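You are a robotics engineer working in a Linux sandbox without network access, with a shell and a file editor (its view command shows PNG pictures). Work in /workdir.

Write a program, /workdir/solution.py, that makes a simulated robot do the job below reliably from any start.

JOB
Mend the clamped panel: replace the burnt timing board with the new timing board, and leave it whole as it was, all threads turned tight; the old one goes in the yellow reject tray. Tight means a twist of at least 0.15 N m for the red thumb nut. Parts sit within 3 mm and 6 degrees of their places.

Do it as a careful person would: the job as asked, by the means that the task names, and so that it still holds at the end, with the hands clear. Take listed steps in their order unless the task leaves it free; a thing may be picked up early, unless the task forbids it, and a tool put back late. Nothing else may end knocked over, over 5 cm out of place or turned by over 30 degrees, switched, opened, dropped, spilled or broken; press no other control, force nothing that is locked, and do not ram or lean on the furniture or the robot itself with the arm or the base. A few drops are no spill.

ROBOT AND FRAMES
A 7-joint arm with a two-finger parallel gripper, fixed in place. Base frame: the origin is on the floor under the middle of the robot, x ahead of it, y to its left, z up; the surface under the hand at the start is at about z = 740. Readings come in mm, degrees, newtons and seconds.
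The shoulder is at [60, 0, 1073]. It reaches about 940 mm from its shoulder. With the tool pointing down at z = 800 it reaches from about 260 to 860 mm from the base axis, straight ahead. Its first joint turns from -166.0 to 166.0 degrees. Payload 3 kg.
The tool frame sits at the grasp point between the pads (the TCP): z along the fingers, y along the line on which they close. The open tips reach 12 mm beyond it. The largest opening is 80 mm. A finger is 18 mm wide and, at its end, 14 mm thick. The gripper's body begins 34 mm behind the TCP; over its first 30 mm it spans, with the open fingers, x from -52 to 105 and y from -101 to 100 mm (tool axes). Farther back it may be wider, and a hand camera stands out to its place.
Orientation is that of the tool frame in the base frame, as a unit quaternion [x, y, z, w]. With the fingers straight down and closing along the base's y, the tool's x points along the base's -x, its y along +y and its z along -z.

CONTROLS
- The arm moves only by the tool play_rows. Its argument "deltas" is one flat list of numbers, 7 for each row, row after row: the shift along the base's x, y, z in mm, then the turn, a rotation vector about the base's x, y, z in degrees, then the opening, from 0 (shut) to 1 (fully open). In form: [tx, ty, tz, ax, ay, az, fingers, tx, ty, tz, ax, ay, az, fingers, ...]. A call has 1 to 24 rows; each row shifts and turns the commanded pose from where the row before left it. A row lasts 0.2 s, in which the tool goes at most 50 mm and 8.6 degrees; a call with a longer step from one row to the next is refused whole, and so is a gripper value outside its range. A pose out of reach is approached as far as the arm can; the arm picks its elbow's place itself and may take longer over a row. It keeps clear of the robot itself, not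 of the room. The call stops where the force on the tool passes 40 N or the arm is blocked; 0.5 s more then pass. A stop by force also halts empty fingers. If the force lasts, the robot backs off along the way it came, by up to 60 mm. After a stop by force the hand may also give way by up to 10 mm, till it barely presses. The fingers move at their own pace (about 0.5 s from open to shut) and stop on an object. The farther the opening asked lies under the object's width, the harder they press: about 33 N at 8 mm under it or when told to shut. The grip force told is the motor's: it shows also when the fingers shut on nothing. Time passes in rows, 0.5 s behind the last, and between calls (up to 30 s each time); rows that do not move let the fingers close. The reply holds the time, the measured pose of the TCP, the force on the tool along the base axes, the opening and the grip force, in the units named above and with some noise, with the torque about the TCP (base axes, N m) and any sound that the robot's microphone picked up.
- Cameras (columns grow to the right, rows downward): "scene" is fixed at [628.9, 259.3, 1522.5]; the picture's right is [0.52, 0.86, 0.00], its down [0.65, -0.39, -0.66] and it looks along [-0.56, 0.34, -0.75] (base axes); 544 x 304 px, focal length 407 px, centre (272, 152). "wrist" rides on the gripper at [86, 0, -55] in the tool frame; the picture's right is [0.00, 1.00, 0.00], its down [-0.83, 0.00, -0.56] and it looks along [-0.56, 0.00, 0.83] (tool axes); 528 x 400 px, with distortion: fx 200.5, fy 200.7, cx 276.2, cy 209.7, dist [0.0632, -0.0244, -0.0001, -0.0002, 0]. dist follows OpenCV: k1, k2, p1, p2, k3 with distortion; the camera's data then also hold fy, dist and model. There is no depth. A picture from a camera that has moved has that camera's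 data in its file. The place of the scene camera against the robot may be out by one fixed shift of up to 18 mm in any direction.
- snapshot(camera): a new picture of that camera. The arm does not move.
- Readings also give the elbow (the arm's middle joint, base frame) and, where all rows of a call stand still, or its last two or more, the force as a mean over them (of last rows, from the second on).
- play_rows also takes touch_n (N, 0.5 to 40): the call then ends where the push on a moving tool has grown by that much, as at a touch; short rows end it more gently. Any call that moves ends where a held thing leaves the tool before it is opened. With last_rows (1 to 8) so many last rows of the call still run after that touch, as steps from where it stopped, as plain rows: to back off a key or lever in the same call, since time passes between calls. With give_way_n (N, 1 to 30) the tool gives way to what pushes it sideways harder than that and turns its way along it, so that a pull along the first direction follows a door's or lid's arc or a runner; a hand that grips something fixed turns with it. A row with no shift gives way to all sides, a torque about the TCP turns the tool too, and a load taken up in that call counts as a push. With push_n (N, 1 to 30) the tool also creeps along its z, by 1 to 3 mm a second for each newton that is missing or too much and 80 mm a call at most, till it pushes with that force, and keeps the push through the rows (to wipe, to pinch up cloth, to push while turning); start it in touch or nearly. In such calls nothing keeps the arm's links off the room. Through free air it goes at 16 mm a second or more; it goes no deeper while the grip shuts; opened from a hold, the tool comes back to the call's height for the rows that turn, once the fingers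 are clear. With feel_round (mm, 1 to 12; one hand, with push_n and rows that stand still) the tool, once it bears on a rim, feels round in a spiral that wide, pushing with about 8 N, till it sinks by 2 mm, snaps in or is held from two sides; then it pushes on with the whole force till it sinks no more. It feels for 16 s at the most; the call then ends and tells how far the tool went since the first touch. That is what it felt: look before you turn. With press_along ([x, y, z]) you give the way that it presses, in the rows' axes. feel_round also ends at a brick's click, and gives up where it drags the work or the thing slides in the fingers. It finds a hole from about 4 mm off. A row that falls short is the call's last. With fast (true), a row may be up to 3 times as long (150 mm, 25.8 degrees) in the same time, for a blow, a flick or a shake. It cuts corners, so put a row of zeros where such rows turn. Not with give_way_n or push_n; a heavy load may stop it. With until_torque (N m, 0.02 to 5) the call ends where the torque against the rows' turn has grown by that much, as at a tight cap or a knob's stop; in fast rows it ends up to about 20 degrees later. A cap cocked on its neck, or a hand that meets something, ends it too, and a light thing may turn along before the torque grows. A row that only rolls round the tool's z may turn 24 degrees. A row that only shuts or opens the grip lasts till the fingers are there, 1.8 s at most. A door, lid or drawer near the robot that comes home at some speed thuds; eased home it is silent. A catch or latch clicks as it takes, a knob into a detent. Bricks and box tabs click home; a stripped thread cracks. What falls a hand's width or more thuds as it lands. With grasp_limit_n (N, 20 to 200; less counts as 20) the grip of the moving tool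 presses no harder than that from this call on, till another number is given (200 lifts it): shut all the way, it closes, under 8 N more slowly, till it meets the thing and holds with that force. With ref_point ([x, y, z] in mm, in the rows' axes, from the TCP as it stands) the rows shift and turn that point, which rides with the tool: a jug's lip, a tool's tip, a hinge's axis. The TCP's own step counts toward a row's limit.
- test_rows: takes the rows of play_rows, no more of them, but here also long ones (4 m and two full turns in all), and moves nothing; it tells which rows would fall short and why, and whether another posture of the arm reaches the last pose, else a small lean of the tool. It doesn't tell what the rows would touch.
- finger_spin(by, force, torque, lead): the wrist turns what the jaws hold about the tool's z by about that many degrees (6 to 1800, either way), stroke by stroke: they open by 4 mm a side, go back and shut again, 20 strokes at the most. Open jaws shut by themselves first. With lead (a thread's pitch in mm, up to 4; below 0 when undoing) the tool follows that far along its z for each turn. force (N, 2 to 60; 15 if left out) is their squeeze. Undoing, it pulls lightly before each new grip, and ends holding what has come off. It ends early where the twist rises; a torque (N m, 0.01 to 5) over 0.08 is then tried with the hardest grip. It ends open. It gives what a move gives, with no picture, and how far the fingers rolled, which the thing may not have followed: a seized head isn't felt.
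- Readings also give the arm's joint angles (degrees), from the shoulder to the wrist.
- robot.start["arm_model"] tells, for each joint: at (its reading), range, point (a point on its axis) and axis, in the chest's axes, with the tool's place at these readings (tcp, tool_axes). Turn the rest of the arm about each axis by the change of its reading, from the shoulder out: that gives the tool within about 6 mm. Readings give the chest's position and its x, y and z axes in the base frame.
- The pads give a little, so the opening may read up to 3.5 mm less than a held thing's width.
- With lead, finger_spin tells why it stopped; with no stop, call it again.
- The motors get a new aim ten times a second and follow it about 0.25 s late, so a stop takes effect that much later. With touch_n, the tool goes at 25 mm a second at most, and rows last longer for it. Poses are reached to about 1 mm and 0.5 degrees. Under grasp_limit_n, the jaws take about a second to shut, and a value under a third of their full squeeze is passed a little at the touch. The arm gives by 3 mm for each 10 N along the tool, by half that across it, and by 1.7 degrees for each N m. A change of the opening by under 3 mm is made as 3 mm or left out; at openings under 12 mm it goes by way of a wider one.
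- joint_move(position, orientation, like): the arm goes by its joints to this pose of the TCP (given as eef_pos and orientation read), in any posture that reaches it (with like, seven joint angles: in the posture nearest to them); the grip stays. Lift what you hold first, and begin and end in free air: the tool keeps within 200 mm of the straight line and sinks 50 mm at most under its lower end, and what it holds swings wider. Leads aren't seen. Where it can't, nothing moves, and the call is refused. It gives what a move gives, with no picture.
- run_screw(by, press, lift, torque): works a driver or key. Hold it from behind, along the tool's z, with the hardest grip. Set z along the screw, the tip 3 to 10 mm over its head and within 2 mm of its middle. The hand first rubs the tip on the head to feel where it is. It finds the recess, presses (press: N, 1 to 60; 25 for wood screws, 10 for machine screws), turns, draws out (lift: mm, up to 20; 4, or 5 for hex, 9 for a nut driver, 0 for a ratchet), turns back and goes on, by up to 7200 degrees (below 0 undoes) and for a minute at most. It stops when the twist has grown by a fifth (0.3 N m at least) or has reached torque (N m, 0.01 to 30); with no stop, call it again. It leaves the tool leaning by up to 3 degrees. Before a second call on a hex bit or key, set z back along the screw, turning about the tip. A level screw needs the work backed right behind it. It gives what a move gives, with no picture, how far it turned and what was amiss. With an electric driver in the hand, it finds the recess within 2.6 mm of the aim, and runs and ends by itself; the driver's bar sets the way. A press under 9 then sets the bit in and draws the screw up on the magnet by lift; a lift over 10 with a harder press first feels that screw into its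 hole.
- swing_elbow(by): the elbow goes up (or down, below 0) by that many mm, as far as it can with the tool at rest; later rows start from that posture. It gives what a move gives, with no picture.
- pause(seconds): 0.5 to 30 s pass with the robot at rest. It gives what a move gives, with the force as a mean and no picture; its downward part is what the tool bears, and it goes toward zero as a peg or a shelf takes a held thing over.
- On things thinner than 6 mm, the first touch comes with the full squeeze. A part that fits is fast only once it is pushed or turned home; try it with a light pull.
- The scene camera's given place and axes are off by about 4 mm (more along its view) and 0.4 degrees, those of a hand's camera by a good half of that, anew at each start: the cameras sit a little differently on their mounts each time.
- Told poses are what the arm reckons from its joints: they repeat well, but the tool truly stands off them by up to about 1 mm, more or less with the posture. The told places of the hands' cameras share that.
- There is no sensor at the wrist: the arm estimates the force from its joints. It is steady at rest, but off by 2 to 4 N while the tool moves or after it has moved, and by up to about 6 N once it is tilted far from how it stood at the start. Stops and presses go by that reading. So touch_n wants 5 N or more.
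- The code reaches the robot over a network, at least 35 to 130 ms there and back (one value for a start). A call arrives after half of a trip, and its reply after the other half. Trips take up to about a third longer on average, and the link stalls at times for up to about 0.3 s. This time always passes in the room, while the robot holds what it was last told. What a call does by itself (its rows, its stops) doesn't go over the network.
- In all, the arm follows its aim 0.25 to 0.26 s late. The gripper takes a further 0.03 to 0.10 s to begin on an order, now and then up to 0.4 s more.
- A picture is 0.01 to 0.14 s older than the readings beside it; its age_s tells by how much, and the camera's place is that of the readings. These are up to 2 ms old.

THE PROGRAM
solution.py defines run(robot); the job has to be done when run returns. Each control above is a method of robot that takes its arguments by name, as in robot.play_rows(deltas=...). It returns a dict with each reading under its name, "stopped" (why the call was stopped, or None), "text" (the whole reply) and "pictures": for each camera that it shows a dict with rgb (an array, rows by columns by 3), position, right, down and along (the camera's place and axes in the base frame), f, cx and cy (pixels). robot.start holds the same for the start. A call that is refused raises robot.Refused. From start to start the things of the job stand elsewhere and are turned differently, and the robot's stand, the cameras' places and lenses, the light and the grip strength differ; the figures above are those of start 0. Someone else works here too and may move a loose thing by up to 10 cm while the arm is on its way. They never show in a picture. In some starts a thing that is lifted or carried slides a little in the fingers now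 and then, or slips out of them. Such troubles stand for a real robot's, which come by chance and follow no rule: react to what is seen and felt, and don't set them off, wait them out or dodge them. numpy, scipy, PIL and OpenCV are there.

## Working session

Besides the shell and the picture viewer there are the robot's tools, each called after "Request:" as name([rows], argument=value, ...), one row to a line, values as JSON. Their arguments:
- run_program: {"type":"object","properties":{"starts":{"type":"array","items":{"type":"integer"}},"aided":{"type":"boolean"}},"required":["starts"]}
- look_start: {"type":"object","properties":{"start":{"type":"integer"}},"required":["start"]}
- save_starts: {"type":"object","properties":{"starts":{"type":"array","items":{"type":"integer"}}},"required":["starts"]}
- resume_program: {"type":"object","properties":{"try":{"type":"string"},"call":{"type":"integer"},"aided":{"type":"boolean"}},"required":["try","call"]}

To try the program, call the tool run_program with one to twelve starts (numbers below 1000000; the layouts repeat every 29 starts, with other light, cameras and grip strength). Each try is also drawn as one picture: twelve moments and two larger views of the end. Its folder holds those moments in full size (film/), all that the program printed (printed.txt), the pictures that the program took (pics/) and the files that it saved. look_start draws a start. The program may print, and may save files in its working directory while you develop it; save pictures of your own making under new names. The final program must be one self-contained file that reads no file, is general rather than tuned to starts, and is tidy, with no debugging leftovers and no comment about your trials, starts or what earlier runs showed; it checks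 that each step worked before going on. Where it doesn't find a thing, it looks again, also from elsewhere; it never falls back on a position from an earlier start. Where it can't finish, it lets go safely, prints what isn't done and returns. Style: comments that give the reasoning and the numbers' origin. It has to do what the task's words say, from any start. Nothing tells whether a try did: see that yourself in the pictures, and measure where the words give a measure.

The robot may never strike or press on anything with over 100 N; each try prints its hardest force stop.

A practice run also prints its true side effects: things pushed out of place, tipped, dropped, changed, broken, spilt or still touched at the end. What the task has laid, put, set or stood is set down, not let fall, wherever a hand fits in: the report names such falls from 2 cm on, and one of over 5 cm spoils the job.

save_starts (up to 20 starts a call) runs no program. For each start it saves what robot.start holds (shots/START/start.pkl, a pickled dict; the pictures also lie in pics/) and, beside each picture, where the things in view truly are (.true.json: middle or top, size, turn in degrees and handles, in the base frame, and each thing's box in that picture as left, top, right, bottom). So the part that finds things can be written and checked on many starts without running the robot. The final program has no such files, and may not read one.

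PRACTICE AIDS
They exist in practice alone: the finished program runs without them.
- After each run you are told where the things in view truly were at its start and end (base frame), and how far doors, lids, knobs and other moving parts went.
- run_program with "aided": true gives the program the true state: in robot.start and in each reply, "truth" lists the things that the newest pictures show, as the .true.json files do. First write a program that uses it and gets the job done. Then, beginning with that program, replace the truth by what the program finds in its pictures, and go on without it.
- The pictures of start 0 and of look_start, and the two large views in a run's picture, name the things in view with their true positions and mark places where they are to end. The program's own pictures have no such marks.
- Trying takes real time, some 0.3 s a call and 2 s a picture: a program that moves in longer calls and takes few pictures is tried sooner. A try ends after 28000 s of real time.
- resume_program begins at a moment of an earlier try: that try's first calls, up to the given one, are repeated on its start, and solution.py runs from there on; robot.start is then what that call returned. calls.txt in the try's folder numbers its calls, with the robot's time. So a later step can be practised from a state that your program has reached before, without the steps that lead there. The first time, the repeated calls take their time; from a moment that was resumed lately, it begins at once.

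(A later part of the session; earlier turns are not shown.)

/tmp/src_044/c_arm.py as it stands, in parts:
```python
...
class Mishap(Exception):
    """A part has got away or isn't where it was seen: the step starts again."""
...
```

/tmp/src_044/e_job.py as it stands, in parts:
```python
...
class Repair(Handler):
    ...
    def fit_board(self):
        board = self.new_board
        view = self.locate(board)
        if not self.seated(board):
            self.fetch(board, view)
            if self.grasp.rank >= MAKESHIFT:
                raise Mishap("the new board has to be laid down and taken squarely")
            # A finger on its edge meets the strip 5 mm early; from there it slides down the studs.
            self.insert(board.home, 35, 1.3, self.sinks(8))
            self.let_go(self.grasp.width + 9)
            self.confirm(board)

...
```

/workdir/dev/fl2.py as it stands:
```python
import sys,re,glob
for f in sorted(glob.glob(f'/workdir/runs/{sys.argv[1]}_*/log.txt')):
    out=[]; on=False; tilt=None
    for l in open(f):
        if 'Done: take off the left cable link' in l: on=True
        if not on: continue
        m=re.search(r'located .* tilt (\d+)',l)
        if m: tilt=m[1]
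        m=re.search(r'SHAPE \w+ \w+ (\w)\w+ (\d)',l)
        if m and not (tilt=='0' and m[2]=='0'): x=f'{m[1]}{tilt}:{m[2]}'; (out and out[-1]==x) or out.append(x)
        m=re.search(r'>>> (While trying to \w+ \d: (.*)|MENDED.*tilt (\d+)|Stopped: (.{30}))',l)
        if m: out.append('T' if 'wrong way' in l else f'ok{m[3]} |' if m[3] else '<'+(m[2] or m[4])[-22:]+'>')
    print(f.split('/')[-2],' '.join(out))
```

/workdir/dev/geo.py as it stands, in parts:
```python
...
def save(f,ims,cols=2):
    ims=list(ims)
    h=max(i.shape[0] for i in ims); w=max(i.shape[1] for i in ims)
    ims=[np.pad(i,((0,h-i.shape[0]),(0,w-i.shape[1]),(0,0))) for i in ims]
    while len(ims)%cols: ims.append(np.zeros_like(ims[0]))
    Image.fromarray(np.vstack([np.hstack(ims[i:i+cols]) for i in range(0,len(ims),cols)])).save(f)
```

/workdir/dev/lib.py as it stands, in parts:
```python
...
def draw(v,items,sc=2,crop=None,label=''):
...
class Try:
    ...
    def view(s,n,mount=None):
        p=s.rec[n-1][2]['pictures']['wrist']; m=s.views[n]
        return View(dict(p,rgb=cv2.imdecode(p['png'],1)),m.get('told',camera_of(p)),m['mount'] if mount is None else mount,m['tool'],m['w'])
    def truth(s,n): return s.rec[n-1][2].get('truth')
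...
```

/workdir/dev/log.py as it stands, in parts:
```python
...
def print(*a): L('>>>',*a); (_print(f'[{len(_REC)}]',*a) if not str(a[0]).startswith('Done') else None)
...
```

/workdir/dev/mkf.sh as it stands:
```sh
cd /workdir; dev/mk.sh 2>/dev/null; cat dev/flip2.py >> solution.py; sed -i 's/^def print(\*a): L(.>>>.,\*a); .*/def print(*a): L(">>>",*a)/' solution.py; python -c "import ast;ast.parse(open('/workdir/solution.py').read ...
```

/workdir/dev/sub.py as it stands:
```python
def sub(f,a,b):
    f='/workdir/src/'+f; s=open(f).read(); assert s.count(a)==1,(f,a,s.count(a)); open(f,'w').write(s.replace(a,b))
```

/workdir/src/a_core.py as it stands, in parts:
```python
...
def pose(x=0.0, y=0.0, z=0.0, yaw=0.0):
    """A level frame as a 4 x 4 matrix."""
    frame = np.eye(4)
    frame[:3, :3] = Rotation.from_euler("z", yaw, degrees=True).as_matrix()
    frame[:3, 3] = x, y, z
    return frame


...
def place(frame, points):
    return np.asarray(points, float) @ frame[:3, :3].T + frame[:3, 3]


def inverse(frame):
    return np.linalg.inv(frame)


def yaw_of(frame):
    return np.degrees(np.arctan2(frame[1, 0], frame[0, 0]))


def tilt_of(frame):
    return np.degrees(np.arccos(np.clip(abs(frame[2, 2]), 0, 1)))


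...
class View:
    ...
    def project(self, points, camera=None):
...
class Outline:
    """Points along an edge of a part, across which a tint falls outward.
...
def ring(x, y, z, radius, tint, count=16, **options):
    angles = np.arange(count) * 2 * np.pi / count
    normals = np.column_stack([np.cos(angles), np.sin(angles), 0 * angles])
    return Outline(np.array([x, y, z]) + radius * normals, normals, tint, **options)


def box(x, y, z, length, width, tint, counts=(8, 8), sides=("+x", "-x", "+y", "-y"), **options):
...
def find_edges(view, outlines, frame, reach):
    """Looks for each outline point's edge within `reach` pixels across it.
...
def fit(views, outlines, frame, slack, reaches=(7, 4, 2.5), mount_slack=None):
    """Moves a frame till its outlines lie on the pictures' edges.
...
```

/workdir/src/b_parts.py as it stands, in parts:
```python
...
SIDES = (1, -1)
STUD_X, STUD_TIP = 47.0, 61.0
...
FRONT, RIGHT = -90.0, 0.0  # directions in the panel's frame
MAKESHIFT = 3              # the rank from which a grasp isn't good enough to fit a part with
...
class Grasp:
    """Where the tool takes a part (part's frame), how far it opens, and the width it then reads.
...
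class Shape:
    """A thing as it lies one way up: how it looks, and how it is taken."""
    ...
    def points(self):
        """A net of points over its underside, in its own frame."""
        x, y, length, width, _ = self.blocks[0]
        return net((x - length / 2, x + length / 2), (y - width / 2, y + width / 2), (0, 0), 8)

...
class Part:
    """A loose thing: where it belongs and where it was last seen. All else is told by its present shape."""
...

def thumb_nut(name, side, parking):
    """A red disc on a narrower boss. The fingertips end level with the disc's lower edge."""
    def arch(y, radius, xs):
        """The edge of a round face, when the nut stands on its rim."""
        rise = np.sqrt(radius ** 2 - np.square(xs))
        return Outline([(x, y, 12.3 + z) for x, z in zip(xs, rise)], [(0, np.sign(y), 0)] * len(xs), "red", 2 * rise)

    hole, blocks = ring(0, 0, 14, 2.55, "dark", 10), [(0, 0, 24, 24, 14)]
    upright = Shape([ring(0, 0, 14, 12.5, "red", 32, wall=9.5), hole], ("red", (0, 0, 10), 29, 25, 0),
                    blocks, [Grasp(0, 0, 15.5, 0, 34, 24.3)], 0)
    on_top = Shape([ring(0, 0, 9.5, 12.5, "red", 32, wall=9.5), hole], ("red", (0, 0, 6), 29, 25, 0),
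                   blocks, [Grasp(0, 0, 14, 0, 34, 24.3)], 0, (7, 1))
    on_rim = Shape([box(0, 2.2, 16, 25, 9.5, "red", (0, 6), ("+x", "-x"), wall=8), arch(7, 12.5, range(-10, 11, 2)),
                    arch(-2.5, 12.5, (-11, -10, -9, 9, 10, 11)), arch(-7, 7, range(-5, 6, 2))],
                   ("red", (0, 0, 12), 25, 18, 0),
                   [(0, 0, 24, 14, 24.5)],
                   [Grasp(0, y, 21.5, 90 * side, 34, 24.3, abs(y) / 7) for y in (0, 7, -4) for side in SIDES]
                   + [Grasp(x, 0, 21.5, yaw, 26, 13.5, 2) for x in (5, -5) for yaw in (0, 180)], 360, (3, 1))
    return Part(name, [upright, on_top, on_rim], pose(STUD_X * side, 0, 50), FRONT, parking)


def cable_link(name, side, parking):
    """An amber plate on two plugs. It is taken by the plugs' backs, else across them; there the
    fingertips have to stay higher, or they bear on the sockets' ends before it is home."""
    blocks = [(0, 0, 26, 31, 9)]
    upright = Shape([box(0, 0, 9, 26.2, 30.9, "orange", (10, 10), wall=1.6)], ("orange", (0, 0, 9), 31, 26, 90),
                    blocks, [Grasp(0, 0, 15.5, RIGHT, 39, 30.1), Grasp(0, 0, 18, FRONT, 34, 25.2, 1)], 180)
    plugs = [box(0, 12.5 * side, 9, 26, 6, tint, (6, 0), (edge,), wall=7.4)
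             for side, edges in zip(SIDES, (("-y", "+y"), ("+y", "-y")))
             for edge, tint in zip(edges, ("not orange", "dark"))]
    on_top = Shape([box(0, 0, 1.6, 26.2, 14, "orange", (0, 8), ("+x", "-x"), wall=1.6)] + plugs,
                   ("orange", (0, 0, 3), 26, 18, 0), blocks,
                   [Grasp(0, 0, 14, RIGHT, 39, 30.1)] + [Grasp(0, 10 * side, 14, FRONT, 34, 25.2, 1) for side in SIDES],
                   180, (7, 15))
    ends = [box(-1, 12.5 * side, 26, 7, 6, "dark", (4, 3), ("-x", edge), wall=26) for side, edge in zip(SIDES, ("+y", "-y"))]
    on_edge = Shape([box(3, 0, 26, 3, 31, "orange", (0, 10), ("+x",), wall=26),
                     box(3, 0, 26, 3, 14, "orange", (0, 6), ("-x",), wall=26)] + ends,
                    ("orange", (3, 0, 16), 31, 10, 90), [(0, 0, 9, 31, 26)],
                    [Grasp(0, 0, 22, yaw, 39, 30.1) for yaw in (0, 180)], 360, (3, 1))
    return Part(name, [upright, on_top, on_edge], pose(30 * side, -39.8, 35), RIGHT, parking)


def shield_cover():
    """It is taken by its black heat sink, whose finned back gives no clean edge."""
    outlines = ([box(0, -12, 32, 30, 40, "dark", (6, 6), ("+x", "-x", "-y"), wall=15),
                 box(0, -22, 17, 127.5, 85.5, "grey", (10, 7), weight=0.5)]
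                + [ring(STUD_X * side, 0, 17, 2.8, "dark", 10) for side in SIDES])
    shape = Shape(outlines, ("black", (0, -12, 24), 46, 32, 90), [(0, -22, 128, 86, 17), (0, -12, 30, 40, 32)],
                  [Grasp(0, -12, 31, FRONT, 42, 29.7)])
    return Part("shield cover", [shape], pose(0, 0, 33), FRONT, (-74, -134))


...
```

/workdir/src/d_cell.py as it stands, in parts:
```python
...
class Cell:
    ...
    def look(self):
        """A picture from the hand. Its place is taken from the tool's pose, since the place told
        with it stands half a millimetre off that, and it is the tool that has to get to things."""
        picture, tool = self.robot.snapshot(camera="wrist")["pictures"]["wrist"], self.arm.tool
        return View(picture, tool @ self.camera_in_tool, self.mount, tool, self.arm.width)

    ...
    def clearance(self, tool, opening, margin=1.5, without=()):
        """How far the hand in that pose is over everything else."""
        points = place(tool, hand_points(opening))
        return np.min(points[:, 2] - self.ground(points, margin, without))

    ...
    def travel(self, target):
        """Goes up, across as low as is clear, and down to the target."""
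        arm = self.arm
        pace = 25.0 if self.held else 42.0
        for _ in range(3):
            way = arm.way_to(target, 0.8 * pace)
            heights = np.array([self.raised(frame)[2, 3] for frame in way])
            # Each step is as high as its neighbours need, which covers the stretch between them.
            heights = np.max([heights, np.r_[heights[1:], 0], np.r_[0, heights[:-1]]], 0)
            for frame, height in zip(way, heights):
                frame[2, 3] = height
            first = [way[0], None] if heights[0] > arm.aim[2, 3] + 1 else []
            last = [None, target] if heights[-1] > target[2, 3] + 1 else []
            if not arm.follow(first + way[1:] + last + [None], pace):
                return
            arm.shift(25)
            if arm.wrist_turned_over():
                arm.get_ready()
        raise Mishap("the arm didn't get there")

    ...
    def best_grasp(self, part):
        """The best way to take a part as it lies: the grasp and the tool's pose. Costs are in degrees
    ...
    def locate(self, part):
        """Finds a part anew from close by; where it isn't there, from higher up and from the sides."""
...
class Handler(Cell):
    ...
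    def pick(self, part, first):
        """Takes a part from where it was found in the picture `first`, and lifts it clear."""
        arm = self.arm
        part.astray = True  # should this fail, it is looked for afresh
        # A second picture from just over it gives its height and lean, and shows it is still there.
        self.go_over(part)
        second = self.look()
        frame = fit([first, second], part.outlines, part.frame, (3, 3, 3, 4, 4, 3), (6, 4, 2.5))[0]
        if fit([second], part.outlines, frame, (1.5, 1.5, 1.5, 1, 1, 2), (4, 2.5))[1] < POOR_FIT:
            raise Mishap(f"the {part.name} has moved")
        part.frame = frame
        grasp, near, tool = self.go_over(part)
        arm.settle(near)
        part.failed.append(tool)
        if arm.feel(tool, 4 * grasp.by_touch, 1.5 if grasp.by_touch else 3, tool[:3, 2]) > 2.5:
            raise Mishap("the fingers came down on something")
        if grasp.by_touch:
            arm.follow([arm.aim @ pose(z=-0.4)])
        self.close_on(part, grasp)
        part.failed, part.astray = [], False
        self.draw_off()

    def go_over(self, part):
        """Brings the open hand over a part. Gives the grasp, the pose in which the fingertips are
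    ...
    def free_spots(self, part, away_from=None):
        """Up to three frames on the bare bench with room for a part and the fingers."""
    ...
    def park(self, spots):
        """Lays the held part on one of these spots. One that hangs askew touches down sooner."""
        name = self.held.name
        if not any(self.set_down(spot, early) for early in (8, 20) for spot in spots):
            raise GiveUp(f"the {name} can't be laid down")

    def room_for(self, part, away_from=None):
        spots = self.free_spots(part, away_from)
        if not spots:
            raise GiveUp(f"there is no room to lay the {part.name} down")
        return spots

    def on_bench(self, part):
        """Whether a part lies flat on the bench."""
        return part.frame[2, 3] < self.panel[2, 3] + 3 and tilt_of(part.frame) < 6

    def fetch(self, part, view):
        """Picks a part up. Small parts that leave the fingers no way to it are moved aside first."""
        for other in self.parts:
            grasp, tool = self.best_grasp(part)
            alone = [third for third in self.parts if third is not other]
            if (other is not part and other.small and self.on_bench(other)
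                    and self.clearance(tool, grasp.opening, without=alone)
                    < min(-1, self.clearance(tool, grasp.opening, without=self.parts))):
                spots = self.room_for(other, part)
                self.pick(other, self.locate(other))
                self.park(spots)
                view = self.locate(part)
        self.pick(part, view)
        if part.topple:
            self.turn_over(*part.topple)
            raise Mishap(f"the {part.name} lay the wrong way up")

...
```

View /workdir/pics/m.png

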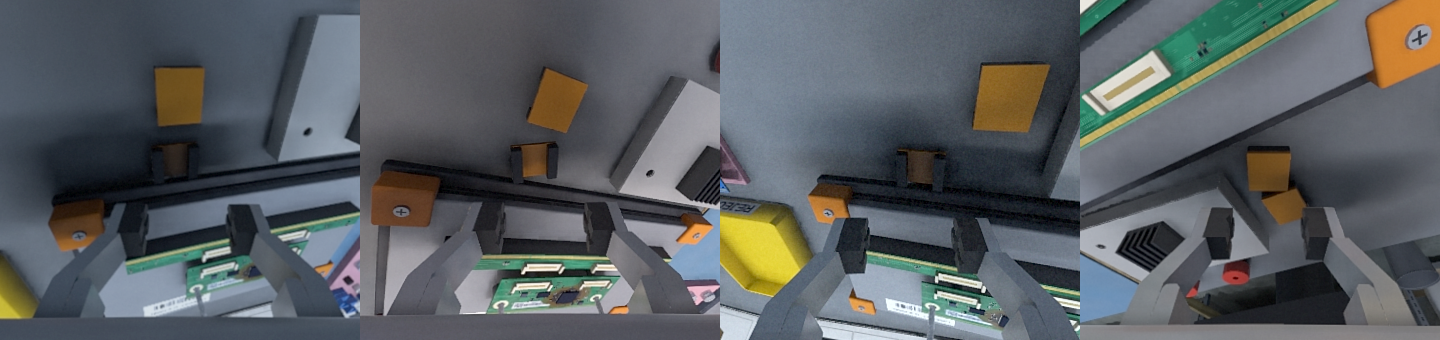

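```bash
cd /workdir && cat > dev/tu5.py <<'E'
import sys; A=sys.argv[1:]; sys.argv=sys.argv[:1]
exec(open('/workdir/dev/tu3.py').read())
R=collections.defaultdict(list); ims=[]; tl=[]; q2=[]
for d in sorted(glob.glob('/workdir/runs/04[78]_*/log.txt')):
    t=Try(d.split('/')[-2]); seen=set()
    for n,V in t.views.items():
        if V['held'] or V['panel'] is None: continue
        for x in t.truth(n) or []:
            if 'link' not in x['name'] or x.get('tilt')!=180 or V['tool'][2,3]>V['panel'][2,3]+70 or np.linalg.norm(V['tool'][:2,3]-x['centre'][:2])>50: continue
            k=(tuple(x['centre']),tuple((V['tool'][:3,3]/8).round()))
            if k in seen: continue
            seen.add(k); v=t.view(n); sh=cable_link('l',1,0).shapes[1]; F=pose(*x['centre'][:2],V['panel'][2,3],x['yaw'])
            F,q,_=fit([v],sh.outlines,F,(2,2,.01,.01,.01,2),(4,2.5)); G,q1,_=fit([v],sh.outlines,F,(8,8,8,8,8,10),(9,6,4,2.5)); tl.append(tilt_of(G)); q2.append(q)
            eye=place(inverse(F),v.camera[:3,3])
            for i,o in enumerate(sh.outlines):
                p,ac,e,w,ex=find_edges(v,[o],F,4)
                if not len(p): continue
                nrm=o.normals[np.argmin(np.linalg.norm(o.points[None,:,:2]-p[:,None,:2],axis=2),1)]
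                s=np.sum((v.project(place(F,p+.1*nrm))-v.project(place(F,p)))*ac,1)*10
                r=(e-np.sum(v.project(place(F,p))*ac,1))/s; fa=np.sum((eye-p)*nrm,1)>0
                for f in (0,1):
                    if (fa==f).sum()>2: R[i,o.tint,f].append(np.median(r[fa==f]))
            if len(ims)<12 and (q<.6 or tl[-1]>10):
                u=v.project(np.array([x['centre']],float))[0].astype(int); ims.append(draw(v,[(sh.outlines,F)],3,(u[0]-40,u[1]-40,u[0]+40,u[1]+40),'%.2f t%.0f'%(q,tl[-1])))
for k in sorted(R): print(k,len(R[k]),np.percentile(R[k],[20,50,80]).round(1))
print('tilt',np.percentile(tl,[50,80,95,100]),'share',np.percentile(q2,[0,5,20,50]),len(tl))
if ims: save('pics/m.png',ims,6)
E
python dev/tu5.py
```

```text
(0, 'orange', 0) 99 [-0.2 -0.1  0. ]
(0, 'orange', 1) 73 [-0.2 -0.1 -0. ]
(1, 'not orange', 0) 7 [0.1 0.3 0.6]
(1, 'not orange', 1) 90 [0.3 0.6 0.9]
(2, 'dark', 0) 74 [-0.2 -0.1 -0. ]
(2, 'dark', 1) 6 [-0.7 -0.   0.1]
(3, 'not orange', 0) 23 [0.  0.5 0.8]
(3, 'not orange', 1) 76 [0.5 0.6 0.8]
(4, 'dark', 0) 48 [-0.2 -0.1 -0. ]
(4, 'dark', 1) 15 [-0.6 -0.1  0. ]
tilt [ 3.27  5.14  7.63 11.56] share [0.   0.42 0.55 0.62] 102
```

View /workdir/pics/m.png

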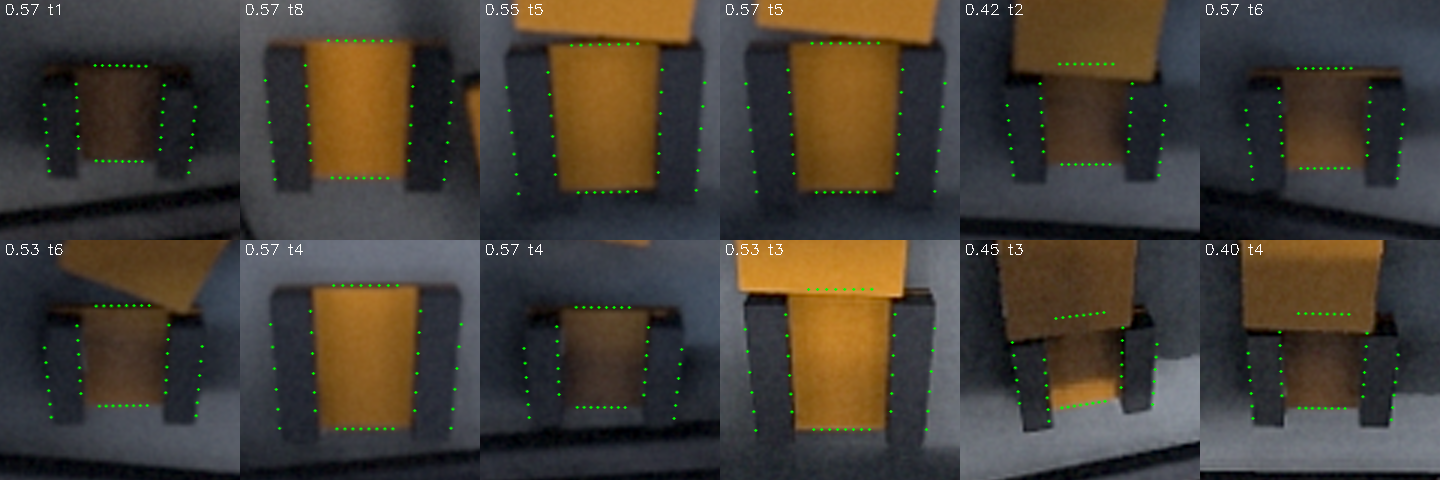

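```bash
cd /workdir && python - <<'E'
exec(open('dev/sub.py').read())
sub('b_parts.py','''    plugs = [box(0, 12.5 * side, 9, 26, 6, tint, (6, 0), (edge,), wall=7.4)
             for side, edges in zip(SIDES, (("-y", "+y"), ("+y", "-y")))
             for edge, tint in zip(edges, ("not orange", "dark"))]
    on_top = Shape([box(0, 0, 1.6, 26.2, 14, "orange", (0, 8), ("+x", "-x"), wall=1.6)] + plugs,
''','''    plugs = [outline for y, inner, outer in ((12.2, "-y", "+y"), (-12.2, "+y", "-y")) for outline in (
        box(0, y, 9, 26, 6.5, "not orange", (8, 0), (inner,), wall=7),
        box(0, y, 9, 26, 6.5, "dark", (6, 3), (outer, "+x", "-x"), wall=None))]
    on_top = Shape([box(0, 0, 2, 26, 14, "orange", (0, 8), ("+x", "-x"), wall=2)] + plugs,
''')
E
python dev/tu5.py;  grep -E 'located|feel short|>>>|spots' runs/048_start184/log.txt | tail -24 | cut -c1-130; python - <<'E'
exec(open('/workdir/dev/lib.py').read())
t=Try('048_start184'); n=list(t.views)[-1]; V=t.views[n]
for k,F in V['parts'].items(): print(k,place(inverse(V['panel']),F[:3,3]).round(),round(yaw_of(F)-yaw_of(V['panel'])))
E
```

```text
(0, 'orange', 0) 99 [-0.2 -0.1  0.1]
(0, 'orange', 1) 73 [-0.4 -0.2 -0.1]
(1, 'not orange', 0) 8 [-0.1 -0.   0.1]
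(1, 'not orange', 1) 92 [-0.   0.2  0.3]
(2, 'dark', 0) 89 [-0.2 -0.1  0. ]
(3, 'not orange', 0) 23 [-0.   0.   0.1]
(3, 'not orange', 1) 77 [0.1 0.2 0.3]
(4, 'dark', 0) 82 [-0.4 -0.1 -0. ]
tilt [1.51 3.02 5.37 7.53] share [0.   0.54 0.64 0.76] 102
[268 411s]    feel short 8.9 p [175.2 584.  766.7] F [-1.1, -0.7, 4.4]
[268 411s] >>> While trying to mend 0: the fingers came down on something.
[273 418s] located left cable link [  43.   -130.59   -1.45  -27.16    0.99] | est-true [-0.64 -0.54 -0.64] true yaw -27.0 tilt 0
[275 421s] located left cable link [  43.02 -130.52   -1.24  -27.09    0.92] | est-true [-0.61 -0.47 -0.42] true yaw -27.0 tilt 0
[283 428s]    feel short 9.2 p [175.2 583.6 767.1] F [1.1, -1.1, 3.9]
[283 428s] >>> While trying to mend 0: the fingers came down on something.
[288 438s] located left cable link [  43.67 -129.81   -0.72  -27.6     1.37] | est-true [0.01 0.19 0.1 ] true yaw -27.0 tilt 0
[290 442s] located left cable link [  43.43 -129.73   -0.62  -27.63    1.65] | est-true [-0.26  0.29  0.19] true yaw -27.0 tilt 0
[297 449s]    feel short 5.3 p [173.2 583.9 761. ] F [0.2, -1.1, 0.3]
[297 449s] >>> While trying to mend 0: the fingers came down on something.
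[302 458s] located left cable link [  43.18 -130.39   -1.05  -27.09    1.23] | est-true [-0.47 -0.32 -0.23] true yaw -27.0 tilt 0
[304 461s] located left cable link [  43.23 -130.3    -1.08  -27.05    1.14] | est-true [-0.41 -0.24 -0.27] true yaw -27.0 tilt 0
[312 468s]    feel short 8.8 p [174.4 584.2 767. ] F [-0.3, 0.1, 2.0]
[312 468s] >>> While trying to mend 0: the fingers came down on something.
[317 478s] located left cable link [  43.49 -129.84   -0.44  -27.45    2.4 ] | est-true [-0.25  0.27  0.37] true yaw -27.0 tilt 0
[319 481s] located left cable link [  43.55 -129.92   -0.34  -27.36    2.42] | est-true [-0.19  0.19  0.47] true yaw -27.0 tilt 0
[326 488s]    feel short 5.6 p [173.9 583.1 760.9] F [-0.7, -1.8, 1.3]
[326 488s] >>> While trying to mend 0: the fingers came down on something.
[331 498s] located left cable link [  43.27 -130.76   -1.06  -27.19    2.  ] | est-true [-0.42 -0.65 -0.25] true yaw -27.0 tilt 0
[333 501s] located left cable link [  43.28 -130.75   -1.13  -27.14    1.85] | est-true [-0.41 -0.65 -0.32] true yaw -27.0 tilt 0
[341 509s]    feel short 8.3 p [174.3 584.2 766.7] F [0.5, -0.7, 2.0]
[341 509s] >>> While trying to mend 0: the fingers came down on something.
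[341 509s] >>> Stopped: it went wrong seven times                               
[343 511s] >>> Stopped: it went wrong seven times. Not done: mend 0; spoil 1; mend 1; spoil 2; mend 2; spoil 3; mend 3; spoil 4; m
right thumb nut [ -40. -226.   -1.] -90
left thumb nut [-100. -225.   -0.] -90
right cable link [  41. -164.   -0.] 0
left cable link [  43. -131.   -1.] -27
shield cover [ -49. -134.    1.] 0
reject tray [240.  19.   0.] 0
board rest [ 211. -135.   -0.] -14
burnt timing board [-0.  0. 32.] 0
new timing board [ 211. -135.   18.] -14
```

```bash
cd /workdir && python - <<'E'
exec(open('dev/sub.py').read())
import re
s=open('src/b_parts.py').read()
a=s.index('def thumb_nut('); b=s.index('def shield_cover(')
s=s[:a]+'''def thumb_nut(name, side, parking):
    """A red disc on a narrower boss. The fingertips end level with the disc's lower edge."""
    def arch(y, radius, xs):
        """The edge of one of its round faces, when it stands on its rim."""
        rise = np.sqrt(radius ** 2 - np.square(xs))
        return Outline([(x, y, 12.3 + z) for x, z in zip(xs, rise)], [(0, np.sign(y), 0)] * len(xs), "red", 2 * rise)

    hole, blocks = ring(0, 0, 14, 2.55, "dark", 10), [(0, 0, 24, 24, 14)]
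    upright = Shape([ring(0, 0, 14, 12.5, "red", 32, wall=9.5), hole], ("red", (0, 0, 10), 29, 25, 0),
                    blocks, [Grasp(0, 0, 15.5, 0, 34, 24.3)], 0)
    upside_down = Shape([ring(0, 0, 9.5, 12.5, "red", 32, wall=9.5), hole], ("red", (0, 0, 6), 29, 25, 0),
                        blocks, [Grasp(0, 0, 14, 0, 34, 24.3)], 0, (7, 1))
    on_rim = Shape([box(0, 2.2, 16, 25, 9.5, "red", (0, 6), ("+x", "-x"), wall=8), arch(7, 12.5, range(-10, 11, 2)),
                    arch(-2.5, 12.5, (-11, -10, -9, 9, 10, 11)), arch(-7, 7, range(-5, 6, 2))],
                   ("red", (0, 0, 12), 25, 18, 0), [(0, 0, 24, 14, 24.5)],
                   [Grasp(0, y, 21.5, yaw, 34, 24.3, bool(y)) for y in (0, 7, -4) for yaw in (-90, 90)]
                   + [Grasp(x, 0, 21.5, yaw, 26, 13.5, 2) for x in (5, -5) for yaw in (0, 180)], 360, (3, 1))
    return Part(name, [upright, upside_down, on_rim], pose(STUD_X * side, 0, 50), FRONT, parking)


def cable_link(name, side, parking):
    """An amber plate on two plugs. It is taken by the plugs' backs, else across them; there the
    fingertips have to stay higher, or they bear on the sockets' ends before it is home."""
    def off_middle(z, rank):
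        """Grasps for a tight corner: toward the plugs' ends, or across one plug."""
        return [grasp for way in SIDES for grasp in (Grasp(7 * way, 0, z, RIGHT, 39, 30.1, rank),
                                                     Grasp(0, 10 * way, z, FRONT, 34, 25.2, rank))]

    blocks = [(0, 0, 26, 31, 9)]
    upright = Shape([box(0, 0, 9, 26.2, 30.9, "orange", (10, 10), wall=1.6)], ("orange", (0, 0, 9), 31, 26, 90),
                    blocks, [Grasp(0, 0, 15.5, RIGHT, 39, 30.1), Grasp(0, 0, 18, FRONT, 34, 25.2, 1)]
                    + off_middle(16, MAKESHIFT), 180)
    plugs = [outline for y, inner, outer in ((12.2, "-y", "+y"), (-12.2, "+y", "-y")) for outline in (
        box(0, y, 9, 26, 6.5, "not orange", (8, 0), (inner,), wall=7),
        box(0, y, 9, 26, 6.5, "dark", (6, 3), (outer, "+x", "-x"), wall=None))]
    upside_down = Shape([box(0, 0, 2, 26, 14, "orange", (0, 8), ("+x", "-x"), wall=2)] + plugs,
                        ("orange", (0, 0, 3), 26, 18, 0), blocks,
                        [Grasp(0, 0, 15, RIGHT, 39, 30.1)] + off_middle(15, 1), 180, (7, 15))
    on_edge = Shape([box(3, 0, 26, 3, width, "orange", (0, width // 3), (face,), wall=26)
                     for width, face in ((31, "+x"), (18, "-x"))]
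                    + [box(-1, y, 26, 7, 6.5, "dark", (4, 3), ("-x", outer), wall=26)
                       for y, outer in ((12.2, "+y"), (-12.2, "-y"))],
                    ("orange", (3, 0, 16), 31, 10, 90), [(0, 0, 9, 31, 26)],
                    [Grasp(0, 0, 27, yaw, 39, 30.1) for yaw in (0, 180)], 360, (3, 1))
    return Part(name, [upright, upside_down, on_edge], pose(30 * side, -39.8, 35), RIGHT, parking)


'''+s[b:]
open('src/b_parts.py','w').write(s)
sub('e_job.py','''            if self.grasp.rank >= MAKESHIFT:
                raise Mishap("the new board has to be laid down and taken squarely")
''','')
sub('e_job.py','''        arm = self.arm
        ring_of_tries''','''        arm = self.arm
        if self.grasp.rank >= MAKESHIFT:
            raise Mishap(f"the {self.held.name} has to be laid down and taken squarely")
        ring_of_tries''')
sub('d_cell.py','''        self.go_over(part)
        second = self.look()
''','''        tool = self.go_over(part)[2]
        second = self.look()
''')
sub('d_cell.py','''            raise Mishap(f"the {part.name} has moved")
''','''            part.failed.append(tool)  # or it lies in the hand's shade, and shows better from another side
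            raise Mishap(f"the {part.name} has moved")
''')
sub('d_cell.py','''        """Picks a part up. Small parts that leave the fingers no way to it are moved aside first."""
        for other in self.parts:
            grasp, tool = self.best_grasp(part)
            alone = [third for third in self.parts if third is not other]
            if (other is not part and other.small and self.on_bench(other)
                    and self.clearance(tool, grasp.opening, without=alone)
                    < min(-1, self.clearance(tool, grasp.opening, without=self.parts))):
                spots = self.room_for(other, part)
                self.pick(other, self.locate(other))
                self.park(spots)
                view = self.locate(part)
''','''        """Picks a part up. Others that leave the fingers no way to it are moved aside first."""
        for other in self.parts:
            grasp, tool = self.best_grasp(part)
            alone = [third for third in self.parts if third is not other]
            if (other is not part and other.grasps and self.on_bench(other)
                    and self.clearance(tool, grasp.opening, without=alone)
                    < min(-1, self.clearance(tool, grasp.opening, without=self.parts))):
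                spots = self.free_spots(other, part)
                if spots:
                    self.pick(other, self.locate(other))
                    self.park(spots)
                view = self.locate(part)
''')
E
bash dev/mkf.sh
```

```text
(no output)
```

Request:
run_program(starts=[180,181,182,184,186], aided=true)

```text
start 180: the program ran to its end; ended at 1231 s after 840 calls; force stops 0; side effects: none; picture: runs/049_start180/film.png
truly, at the start (base frame, mm): new timing board middle [330.0, 550.0, 761.0], turned -6.0 degrees; shield cover middle [80.0, 691.0, 789.0], turned 0.0 degrees; amber cable link middle [50.0, 673.0, 780.0], turned 0.0 degrees; amber cable link middle [110.0, 673.0, 780.0], turned 0.0 degrees; red thumb nut middle [33.0, 713.0, 797.0], turned 0.0 degrees; red thumb nut middle [127.0, 713.0, 797.0], turned 0.0 degrees; yellow reject tray top [320.0, 733.0, 744.0], turned -180.0 degrees; board rest middle [330.0, 550.0, 749.0], turned -6.0 degrees; yellow reject tray middle [320.0, 733.0, 751.0], turned 0.0 degrees; clear lens middle [-138.0, 768.0, 755.0], turned -180.0 degrees
truly, at the end (base frame, mm): new timing board middle [330.0, 550.0, 761.0], turned -6.0 degrees; shield cover middle [186.0, 508.0, 755.0], turned 0.0 degrees; amber cable link middle [58.0, 547.0, 744.0], turned 1.0 degrees; amber cable link middle [96.0, 548.0, 744.0], turned 88.0 degrees; red thumb nut middle [-20.0, 486.0, 747.0], turned -43.0 degrees; red thumb nut middle [39.0, 485.0, 747.0], turned 69.0 degrees; burnt timing board middle [80.0, 703.0, 775.0], turned 0.0 degrees; yellow reject tray top [320.0, 733.0, 744.0], turned -180.0 degrees; board rest middle [330.0, 550.0, 749.0], turned -6.0 degrees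; clear lens middle [-138.0, 768.0, 755.0], turned -180.0 degrees; clear lens middle [-182.0, 768.0, 755.0], turned -180.0 degrees; yellow reject tray middle [320.0, 733.0, 751.0], turned 0.0 degrees; clear lens middle [-138.0, 813.0, 755.0], turned -180.0 degrees; clear lens middle [-182.0, 813.0, 755.0], turned -180.0 degrees; clear lens middle [-226.0, 768.0, 755.0], turned -180.0 degrees; push rivet middle [-138.0, 858.0, 751.0], turned -180.0 degrees
truly, parts that move: small brown carton left bottom flap turns from 90 (shut) to 0 (open) degrees: 0 at the start, 0 to 0 on the way, 0 at the end; small brown carton left wall turns from 90 (shut) to 0 (open) degrees: 2 at the start, 2 to 2 on the way, 2 at the end; small brown carton left top flap turns from 90 (shut) to 0 (open) degrees: 0 at the start, 0 to 0 on the way, 0 at the end; small brown carton front bottom flap turns from 90 (shut) to 0 (open) degrees: 0 at the start, 0 to 0 on the way, 0 at the end; small brown carton front top flap turns from 90 (shut) to 0 (open) degrees: 0 at the start, 0 to 0 on the way, 0 at the end
end

start 181: the program ran to its end; ended at 1247 s after 803 calls; force stops 0; side effects: none; picture: runs/049_start181/film.png
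truly, at the start (base frame, mm): new timing board middle [271.0, 522.0, 761.0], turned 31.0 degrees; shield cover middle [30.0, 641.0, 789.0], turned 0.0 degrees; amber cable link middle [0.0, 623.0, 780.0], turned 0.0 degrees; amber cable link middle [60.0, 623.0, 780.0], turned 0.0 degrees; red thumb nut middle [-17.0, 663.0, 797.0], turned 0.0 degrees; red thumb nut middle [77.0, 663.0, 797.0], turned 0.0 degrees; yellow reject tray top [270.0, 683.0, 744.0], turned 180.0 degrees
truly, at the end (base frame, mm): new timing board middle [271.0, 522.0, 761.0], turned 31.0 degrees; shield cover middle [-44.0, 503.0, 755.0], turned 0.0 degrees; amber cable link middle [88.0, 492.0, 744.0], turned 179.0 degrees; amber cable link middle [46.0, 458.0, 744.0], turned 90.0 degrees; red thumb nut middle [-71.0, 437.0, 747.0], turned -24.0 degrees; red thumb nut middle [-9.0, 437.0, 747.0], turned -41.0 degrees; burnt timing board middle [30.0, 653.0, 775.0], turned 0.0 degrees; yellow reject tray top [270.0, 683.0, 744.0], turned 180.0 degrees; clear lens middle [-188.0, 718.0, 755.0], turned 180.0 degrees; clear lens middle [-232.0, 718.0, 755.0], turned 180.0 degrees; clear lens middle [-188.0, 763.0, 755.0], turned 180.0 degrees; clear lens middle [-276.0, 718.0, 755.0], turned 180.0 degrees; board rest middle [271.0, 522.0, 749.0], turned 31.0 degrees; clear lens middle [-232.0, 763.0, 755.0], turned 180.0 degrees; clear lens middle [-276.0, 763.0, 755.0], turned 180.0 degrees; push rivet middle [-188.0, 808.0, 751.0], turned 180.0 degrees
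truly, parts that move: small brown carton left bottom flap turns from 90 (shut) to 0 (open) degrees: 0 at the start, 0 to 0 on the way, 0 at the end; small brown carton left wall turns from 90 (shut) to 0 (open) degrees: 2 at the start, 2 to 2 on the way, 2 at the end; small brown carton left top flap turns from 90 (shut) to 0 (open) degrees: 0 at the start, 0 to 0 on the way, 0 at the end; small brown carton front bottom flap turns from 90 (shut) to 0 (open) degrees: 0 at the start, 0 to 0 on the way, 0 at the end; small brown carton front top flap turns from 90 (shut) to 0 (open) degrees: 0 at the start, 0 to 0 on the way, 0 at the end
end

start 182: the program ran to its end; ended at 1374 s after 866 calls; force stops 0; side effects: none; picture: runs/049_start182/film.png
truly, at the start (base frame, mm): new timing board middle [298.0, 551.0, 761.0], turned 2.0 degrees; shield cover middle [30.0, 641.0, 789.0], turned 0.0 degrees; red thumb nut middle [-17.0, 663.0, 797.0], turned 0.0 degrees; red thumb nut middle [77.0, 663.0, 797.0], turned 0.0 degrees; yellow reject tray top [270.0, 683.0, 744.0], turned -180.0 degrees; clear lens middle [-188.0, 718.0, 755.0], turned -180.0 degrees
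truly, at the end (base frame, mm): new timing board middle [298.0, 551.0, 761.0], turned 2.0 degrees; shield cover middle [-44.0, 502.0, 755.0], turned 0.0 degrees; amber cable link middle [87.0, 495.0, 744.0], turned 179.0 degrees; amber cable link middle [48.0, 499.0, 744.0], turned 0.0 degrees; red thumb nut middle [-70.0, 435.0, 747.0], turned -79.0 degrees; red thumb nut middle [-10.0, 435.0, 747.0], turned -112.0 degrees; burnt timing board middle [30.0, 653.0, 775.0], turned 0.0 degrees; yellow reject tray top [270.0, 683.0, 744.0], turned -180.0 degrees; clear lens middle [-188.0, 718.0, 755.0], turned -180.0 degrees; board rest middle [298.0, 551.0, 749.0], turned 2.0 degrees; clear lens middle [-232.0, 718.0, 755.0], turned -180.0 degrees; yellow reject tray middle [270.0, 683.0, 751.0], turned 0.0 degrees; clear lens middle [-276.0, 718.0, 755.0], turned -180.0 degrees; clear lens middle [-232.0, 763.0, 755.0], turned -180.0 degrees; clear lens middle [-276.0, 763.0, 755.0], turned -180.0 degrees
truly, parts that move: small brown carton left bottom flap turns from 90 (shut) to 0 (open) degrees: 0 at the start, 0 to 0 on the way, 0 at the end; small brown carton left wall turns from 90 (shut) to 0 (open) degrees: 2 at the start, 2 to 2 on the way, 2 at the end; small brown carton left top flap turns from 90 (shut) to 0 (open) degrees: 0 at the start, 0 to 0 on the way, 0 at the end; small brown carton front bottom flap turns from 90 (shut) to 0 (open) degrees: 0 at the start, 0 to 0 on the way, 0 at the end; small brown carton front top flap turns from 90 (shut) to 0 (open) degrees: 0 at the start, 0 to 0 on the way, 0 at the end
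end

start 184: the program ran to its end; ended at 1101 s after 733 calls; force stops 0; side effects: none; picture: runs/049_start184/film.png
truly, at the start (base frame, mm): new timing board middle [339.0, 569.0, 761.0], turned -14.0 degrees; shield cover middle [130.0, 691.0, 789.0], turned 0.0 degrees; red thumb nut middle [83.0, 713.0, 797.0], turned 0.0 degrees; red thumb nut middle [177.0, 713.0, 797.0], turned 0.0 degrees; yellow reject tray top [370.0, 733.0, 744.0], turned -180.0 degrees; small brown carton left bottom flap middle [580.0, 543.0, 748.0], turned to 0.0 degrees (shut 90.0, open 0.0); small brown carton front bottom flap middle [615.0, 539.0, 742.0], turned to 0.0 degrees (shut 90.0, open 0.0); board rest middle [339.0, 569.0, 749.0], turned -14.0 degrees
truly, at the end (base frame, mm): new timing board middle [339.0, 569.0, 761.0], turned -14.0 degrees; shield cover middle [56.0, 553.0, 755.0], turned 0.0 degrees; amber cable link middle [189.0, 547.0, 744.0], turned -180.0 degrees; amber cable link middle [148.0, 550.0, 744.0], turned 0.0 degrees; red thumb nut middle [32.0, 486.0, 747.0], turned -43.0 degrees; red thumb nut middle [93.0, 486.0, 747.0], turned 68.0 degrees; burnt timing board middle [130.0, 703.0, 775.0], turned 0.0 degrees; yellow reject tray top [370.0, 733.0, 744.0], turned -180.0 degrees; board rest middle [339.0, 569.0, 749.0], turned -14.0 degrees; clear lens middle [-88.0, 768.0, 755.0], turned -180.0 degrees; clear lens middle [-132.0, 768.0, 755.0], turned -180.0 degrees; yellow reject tray middle [370.0, 733.0, 751.0], turned 0.0 degrees; clear lens middle [-176.0, 768.0, 755.0], turned -180.0 degrees; clear lens middle [-132.0, 813.0, 755.0], turned -180.0 degrees; clear lens middle [-176.0, 813.0, 755.0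], turned -180.0 degrees
truly, parts that move: small brown carton left bottom flap turns from 90 (shut) to 0 (open) degrees: 0 at the start, 0 to 0 on the way, 0 at the end; small brown carton front bottom flap turns from 90 (shut) to 0 (open) degrees: 0 at the start, 0 to 0 on the way, 0 at the end; small brown carton left wall turns from 90 (shut) to 0 (open) degrees: 2 at the start, 2 to 2 on the way, 2 at the end; small brown carton left top flap turns from 90 (shut) to 0 (open) degrees: 0 at the start, 0 to 0 on the way, 0 at the end; small brown carton front top flap turns from 90 (shut) to 0 (open) degrees: 0 at the start, 0 to 0 on the way, 0 at the end
end

start 186: the program ran to its end; ended at 1156 s after 757 calls; force stops 0; side effects: none; picture: runs/049_start186/film.png
truly, at the start (base frame, mm): new timing board middle [250.0, 462.0, 761.0], turned -9.0 degrees; shield cover middle [80.0, 641.0, 789.0], turned 0.0 degrees; red thumb nut middle [33.0, 663.0, 797.0], turned 0.0 degrees; red thumb nut middle [127.0, 663.0, 797.0], turned 0.0 degrees; yellow reject tray top [320.0, 683.0, 744.0], turned 180.0 degrees; board rest middle [250.0, 462.0, 749.0], turned -9.0 degrees; clear lens middle [-138.0, 718.0, 755.0], turned 180.0 degrees; clear lens middle [-138.0, 763.0, 755.0], turned 180.0 degrees; push rivet middle [-138.0, 808.0, 751.0], turned 180.0 degrees; yellow reject tray middle [320.0, 683.0, 751.0], turned 0.0 degrees; pink parts mat middle [-182.0, 808.0, 745.0], turned 0.0 degrees; corner guide middle [-138.0, 853.0, 760.0], turned 0.0 degrees
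truly, at the end (base frame, mm): new timing board middle [250.0, 462.0, 761.0], turned -9.0 degrees; shield cover middle [5.0, 502.0, 755.0], turned 0.0 degrees; amber cable link middle [138.0, 494.0, 744.0], turned -3.0 degrees; amber cable link middle [98.0, 497.0, 744.0], turned 0.0 degrees; red thumb nut middle [-21.0, 434.0, 747.0], turned -68.0 degrees; red thumb nut middle [40.0, 435.0, 747.0], turned 24.0 degrees; burnt timing board middle [80.0, 653.0, 775.0], turned 0.0 degrees; yellow reject tray top [320.0, 683.0, 744.0], turned 180.0 degrees; board rest middle [250.0, 462.0, 749.0], turned -9.0 degrees; clear lens middle [-138.0, 763.0, 755.0], turned 180.0 degrees; clear lens middle [-226.0, 718.0, 755.0], turned 180.0 degrees; push rivet middle [-138.0, 808.0, 751.0], turned 180.0 degrees; pink parts mat middle [-182.0, 808.0, 745.0], turned 0.0 degrees
truly, parts that move: small brown carton left bottom flap turns from 90 (shut) to 0 (open) degrees: 0 at the start, 0 to 0 on the way, 0 at the end; small brown carton left wall turns from 90 (shut) to 0 (open) degrees: 2 at the start, 2 to 2 on the way, 2 at the end; small brown carton left top flap turns from 90 (shut) to 0 (open) degrees: 0 at the start, 0 to 0 on the way, 0 at the end; small brown carton front bottom flap turns from 90 (shut) to 0 (open) degrees: 0 at the start, 0 to 0 on the way, 0 at the end; small brown carton front top flap turns from 90 (shut) to 0 (open) degrees: 0 at the start, 0 to 0 on the way, 0 at the end
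end
```

```bash
cd /workdir && python dev/fl2.py 049 | sed 's/<ame down on something.>/D/g'
```

```text
049_start180 l180:1 D l180:1 T ok0 | ok0 | l180:1 T ok0 | n180:1 T ok0 | l180:1 T ok2 | n156:1 T ok0 | l180:1 T l180:1 T ok2 | l180:1 T l164:1 T ok0 | l180:0 < cable link has moved.> l180:1 T l180:1 T ok1 | l180:1 T ok1 |
049_start181 l180:1 T ok0 | l180:1 T l180:1 T ok0 | l180:1 T ok2 | l180:1 T ok0 | l180:1 T ok0 | l180:1 T ok0 | l180:1 T ok0 | l180:1 T ok0 | l180:1 T ok1 | n157:2 T ok1 |
049_start182 n180:1 T n22:0 ok22 | l180:1 T ok1 | l160:1 T ok2 | n180:1 T ok0 | n180:1 T ok1 | n180:1 T ok0 | l180:1 T l90:2 T l144:1 T ok2 | n180:1 T D ok0 | l180:1 T ok2 | n90:2 T n180:1 T ok0 |
049_start184 l180:1 T ok0 | l180:1 T ok2 | l180:1 T ok0 | n14:0 ok14 | l180:1 T ok1 | l180:1 T ok1 | l159:1 T ok1 | n90:2 T n180:1 T ok0 | l180:1 T ok0 | n153:1 T ok0 |
049_start186 l180:1 T ok1 | l180:1 T ok2 | n180:1 T ok1 | n180:1 T ok0 | l180:1 T ok1 | l180:1 T ok2 | ok0 | l180:1 T ok1 | n180:1 T ok0 | n180:1 T n90:2 T n180:1 T ok0 |
```

```bash
cd /workdir; cp -r src /tmp/src_049; wc -l src/*; ls dev; cat dev/mk.sh; ls runs | tail -5
```

```text
  329 src/a_core.py
  201 src/b_parts.py
  193 src/c_arm.py
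  526 src/d_cell.py
  348 src/e_job.py
 1597 total
audit.py
bare.py
base.py
bench.pkl
bench.py
cov.py
crop.py
e1.py
e10.py
e2.py
e3.py
e4.py
e5.py
e6.py
e7.py
e8.py
e9.py
exp_head.py
f1.py
f10.py
f2.py
f3.py
f4.py
f5.py
f6.py
f7.py
f8.py
f9.py
fallen.pkl
fallen.py
falls.py
fl.py
fl2.py
flip.py
flip2.py
g1.py
g2.py
geo.py
held.py
lg
lib.py
linkw.py
lk.py
log.py
low.py
m1.py
m2.py
m3.py
mk.sh
mkf.sh
mont.py
park.py
picks.py
show.py
sub.py
sum
t1.py
t2.py
t3.py
t4.py
tu1.py
tu2.py
tu3.py
tu4.py
tu5.py
#!/bin/bash
# mk.sh [trydir upto]  -> dev build ; mk.sh final -> clean build
cd /workdir
if [ "$1" = final ]; then cat src/*.py > solution.py; else
cat src/*.py dev/log.py > solution.py
[ -n "$1" ] && echo "REPLAY=('/workdir/runs/$1',$2)" >> solution.py
fi
python -m pyflakes solution.py 2>/dev/null | grep -v redefinition; python -c "import ast;ast.parse(open('/workdir/solution.py').read())"
049_start180
049_start181
049_start182
049_start184
049_start186
```

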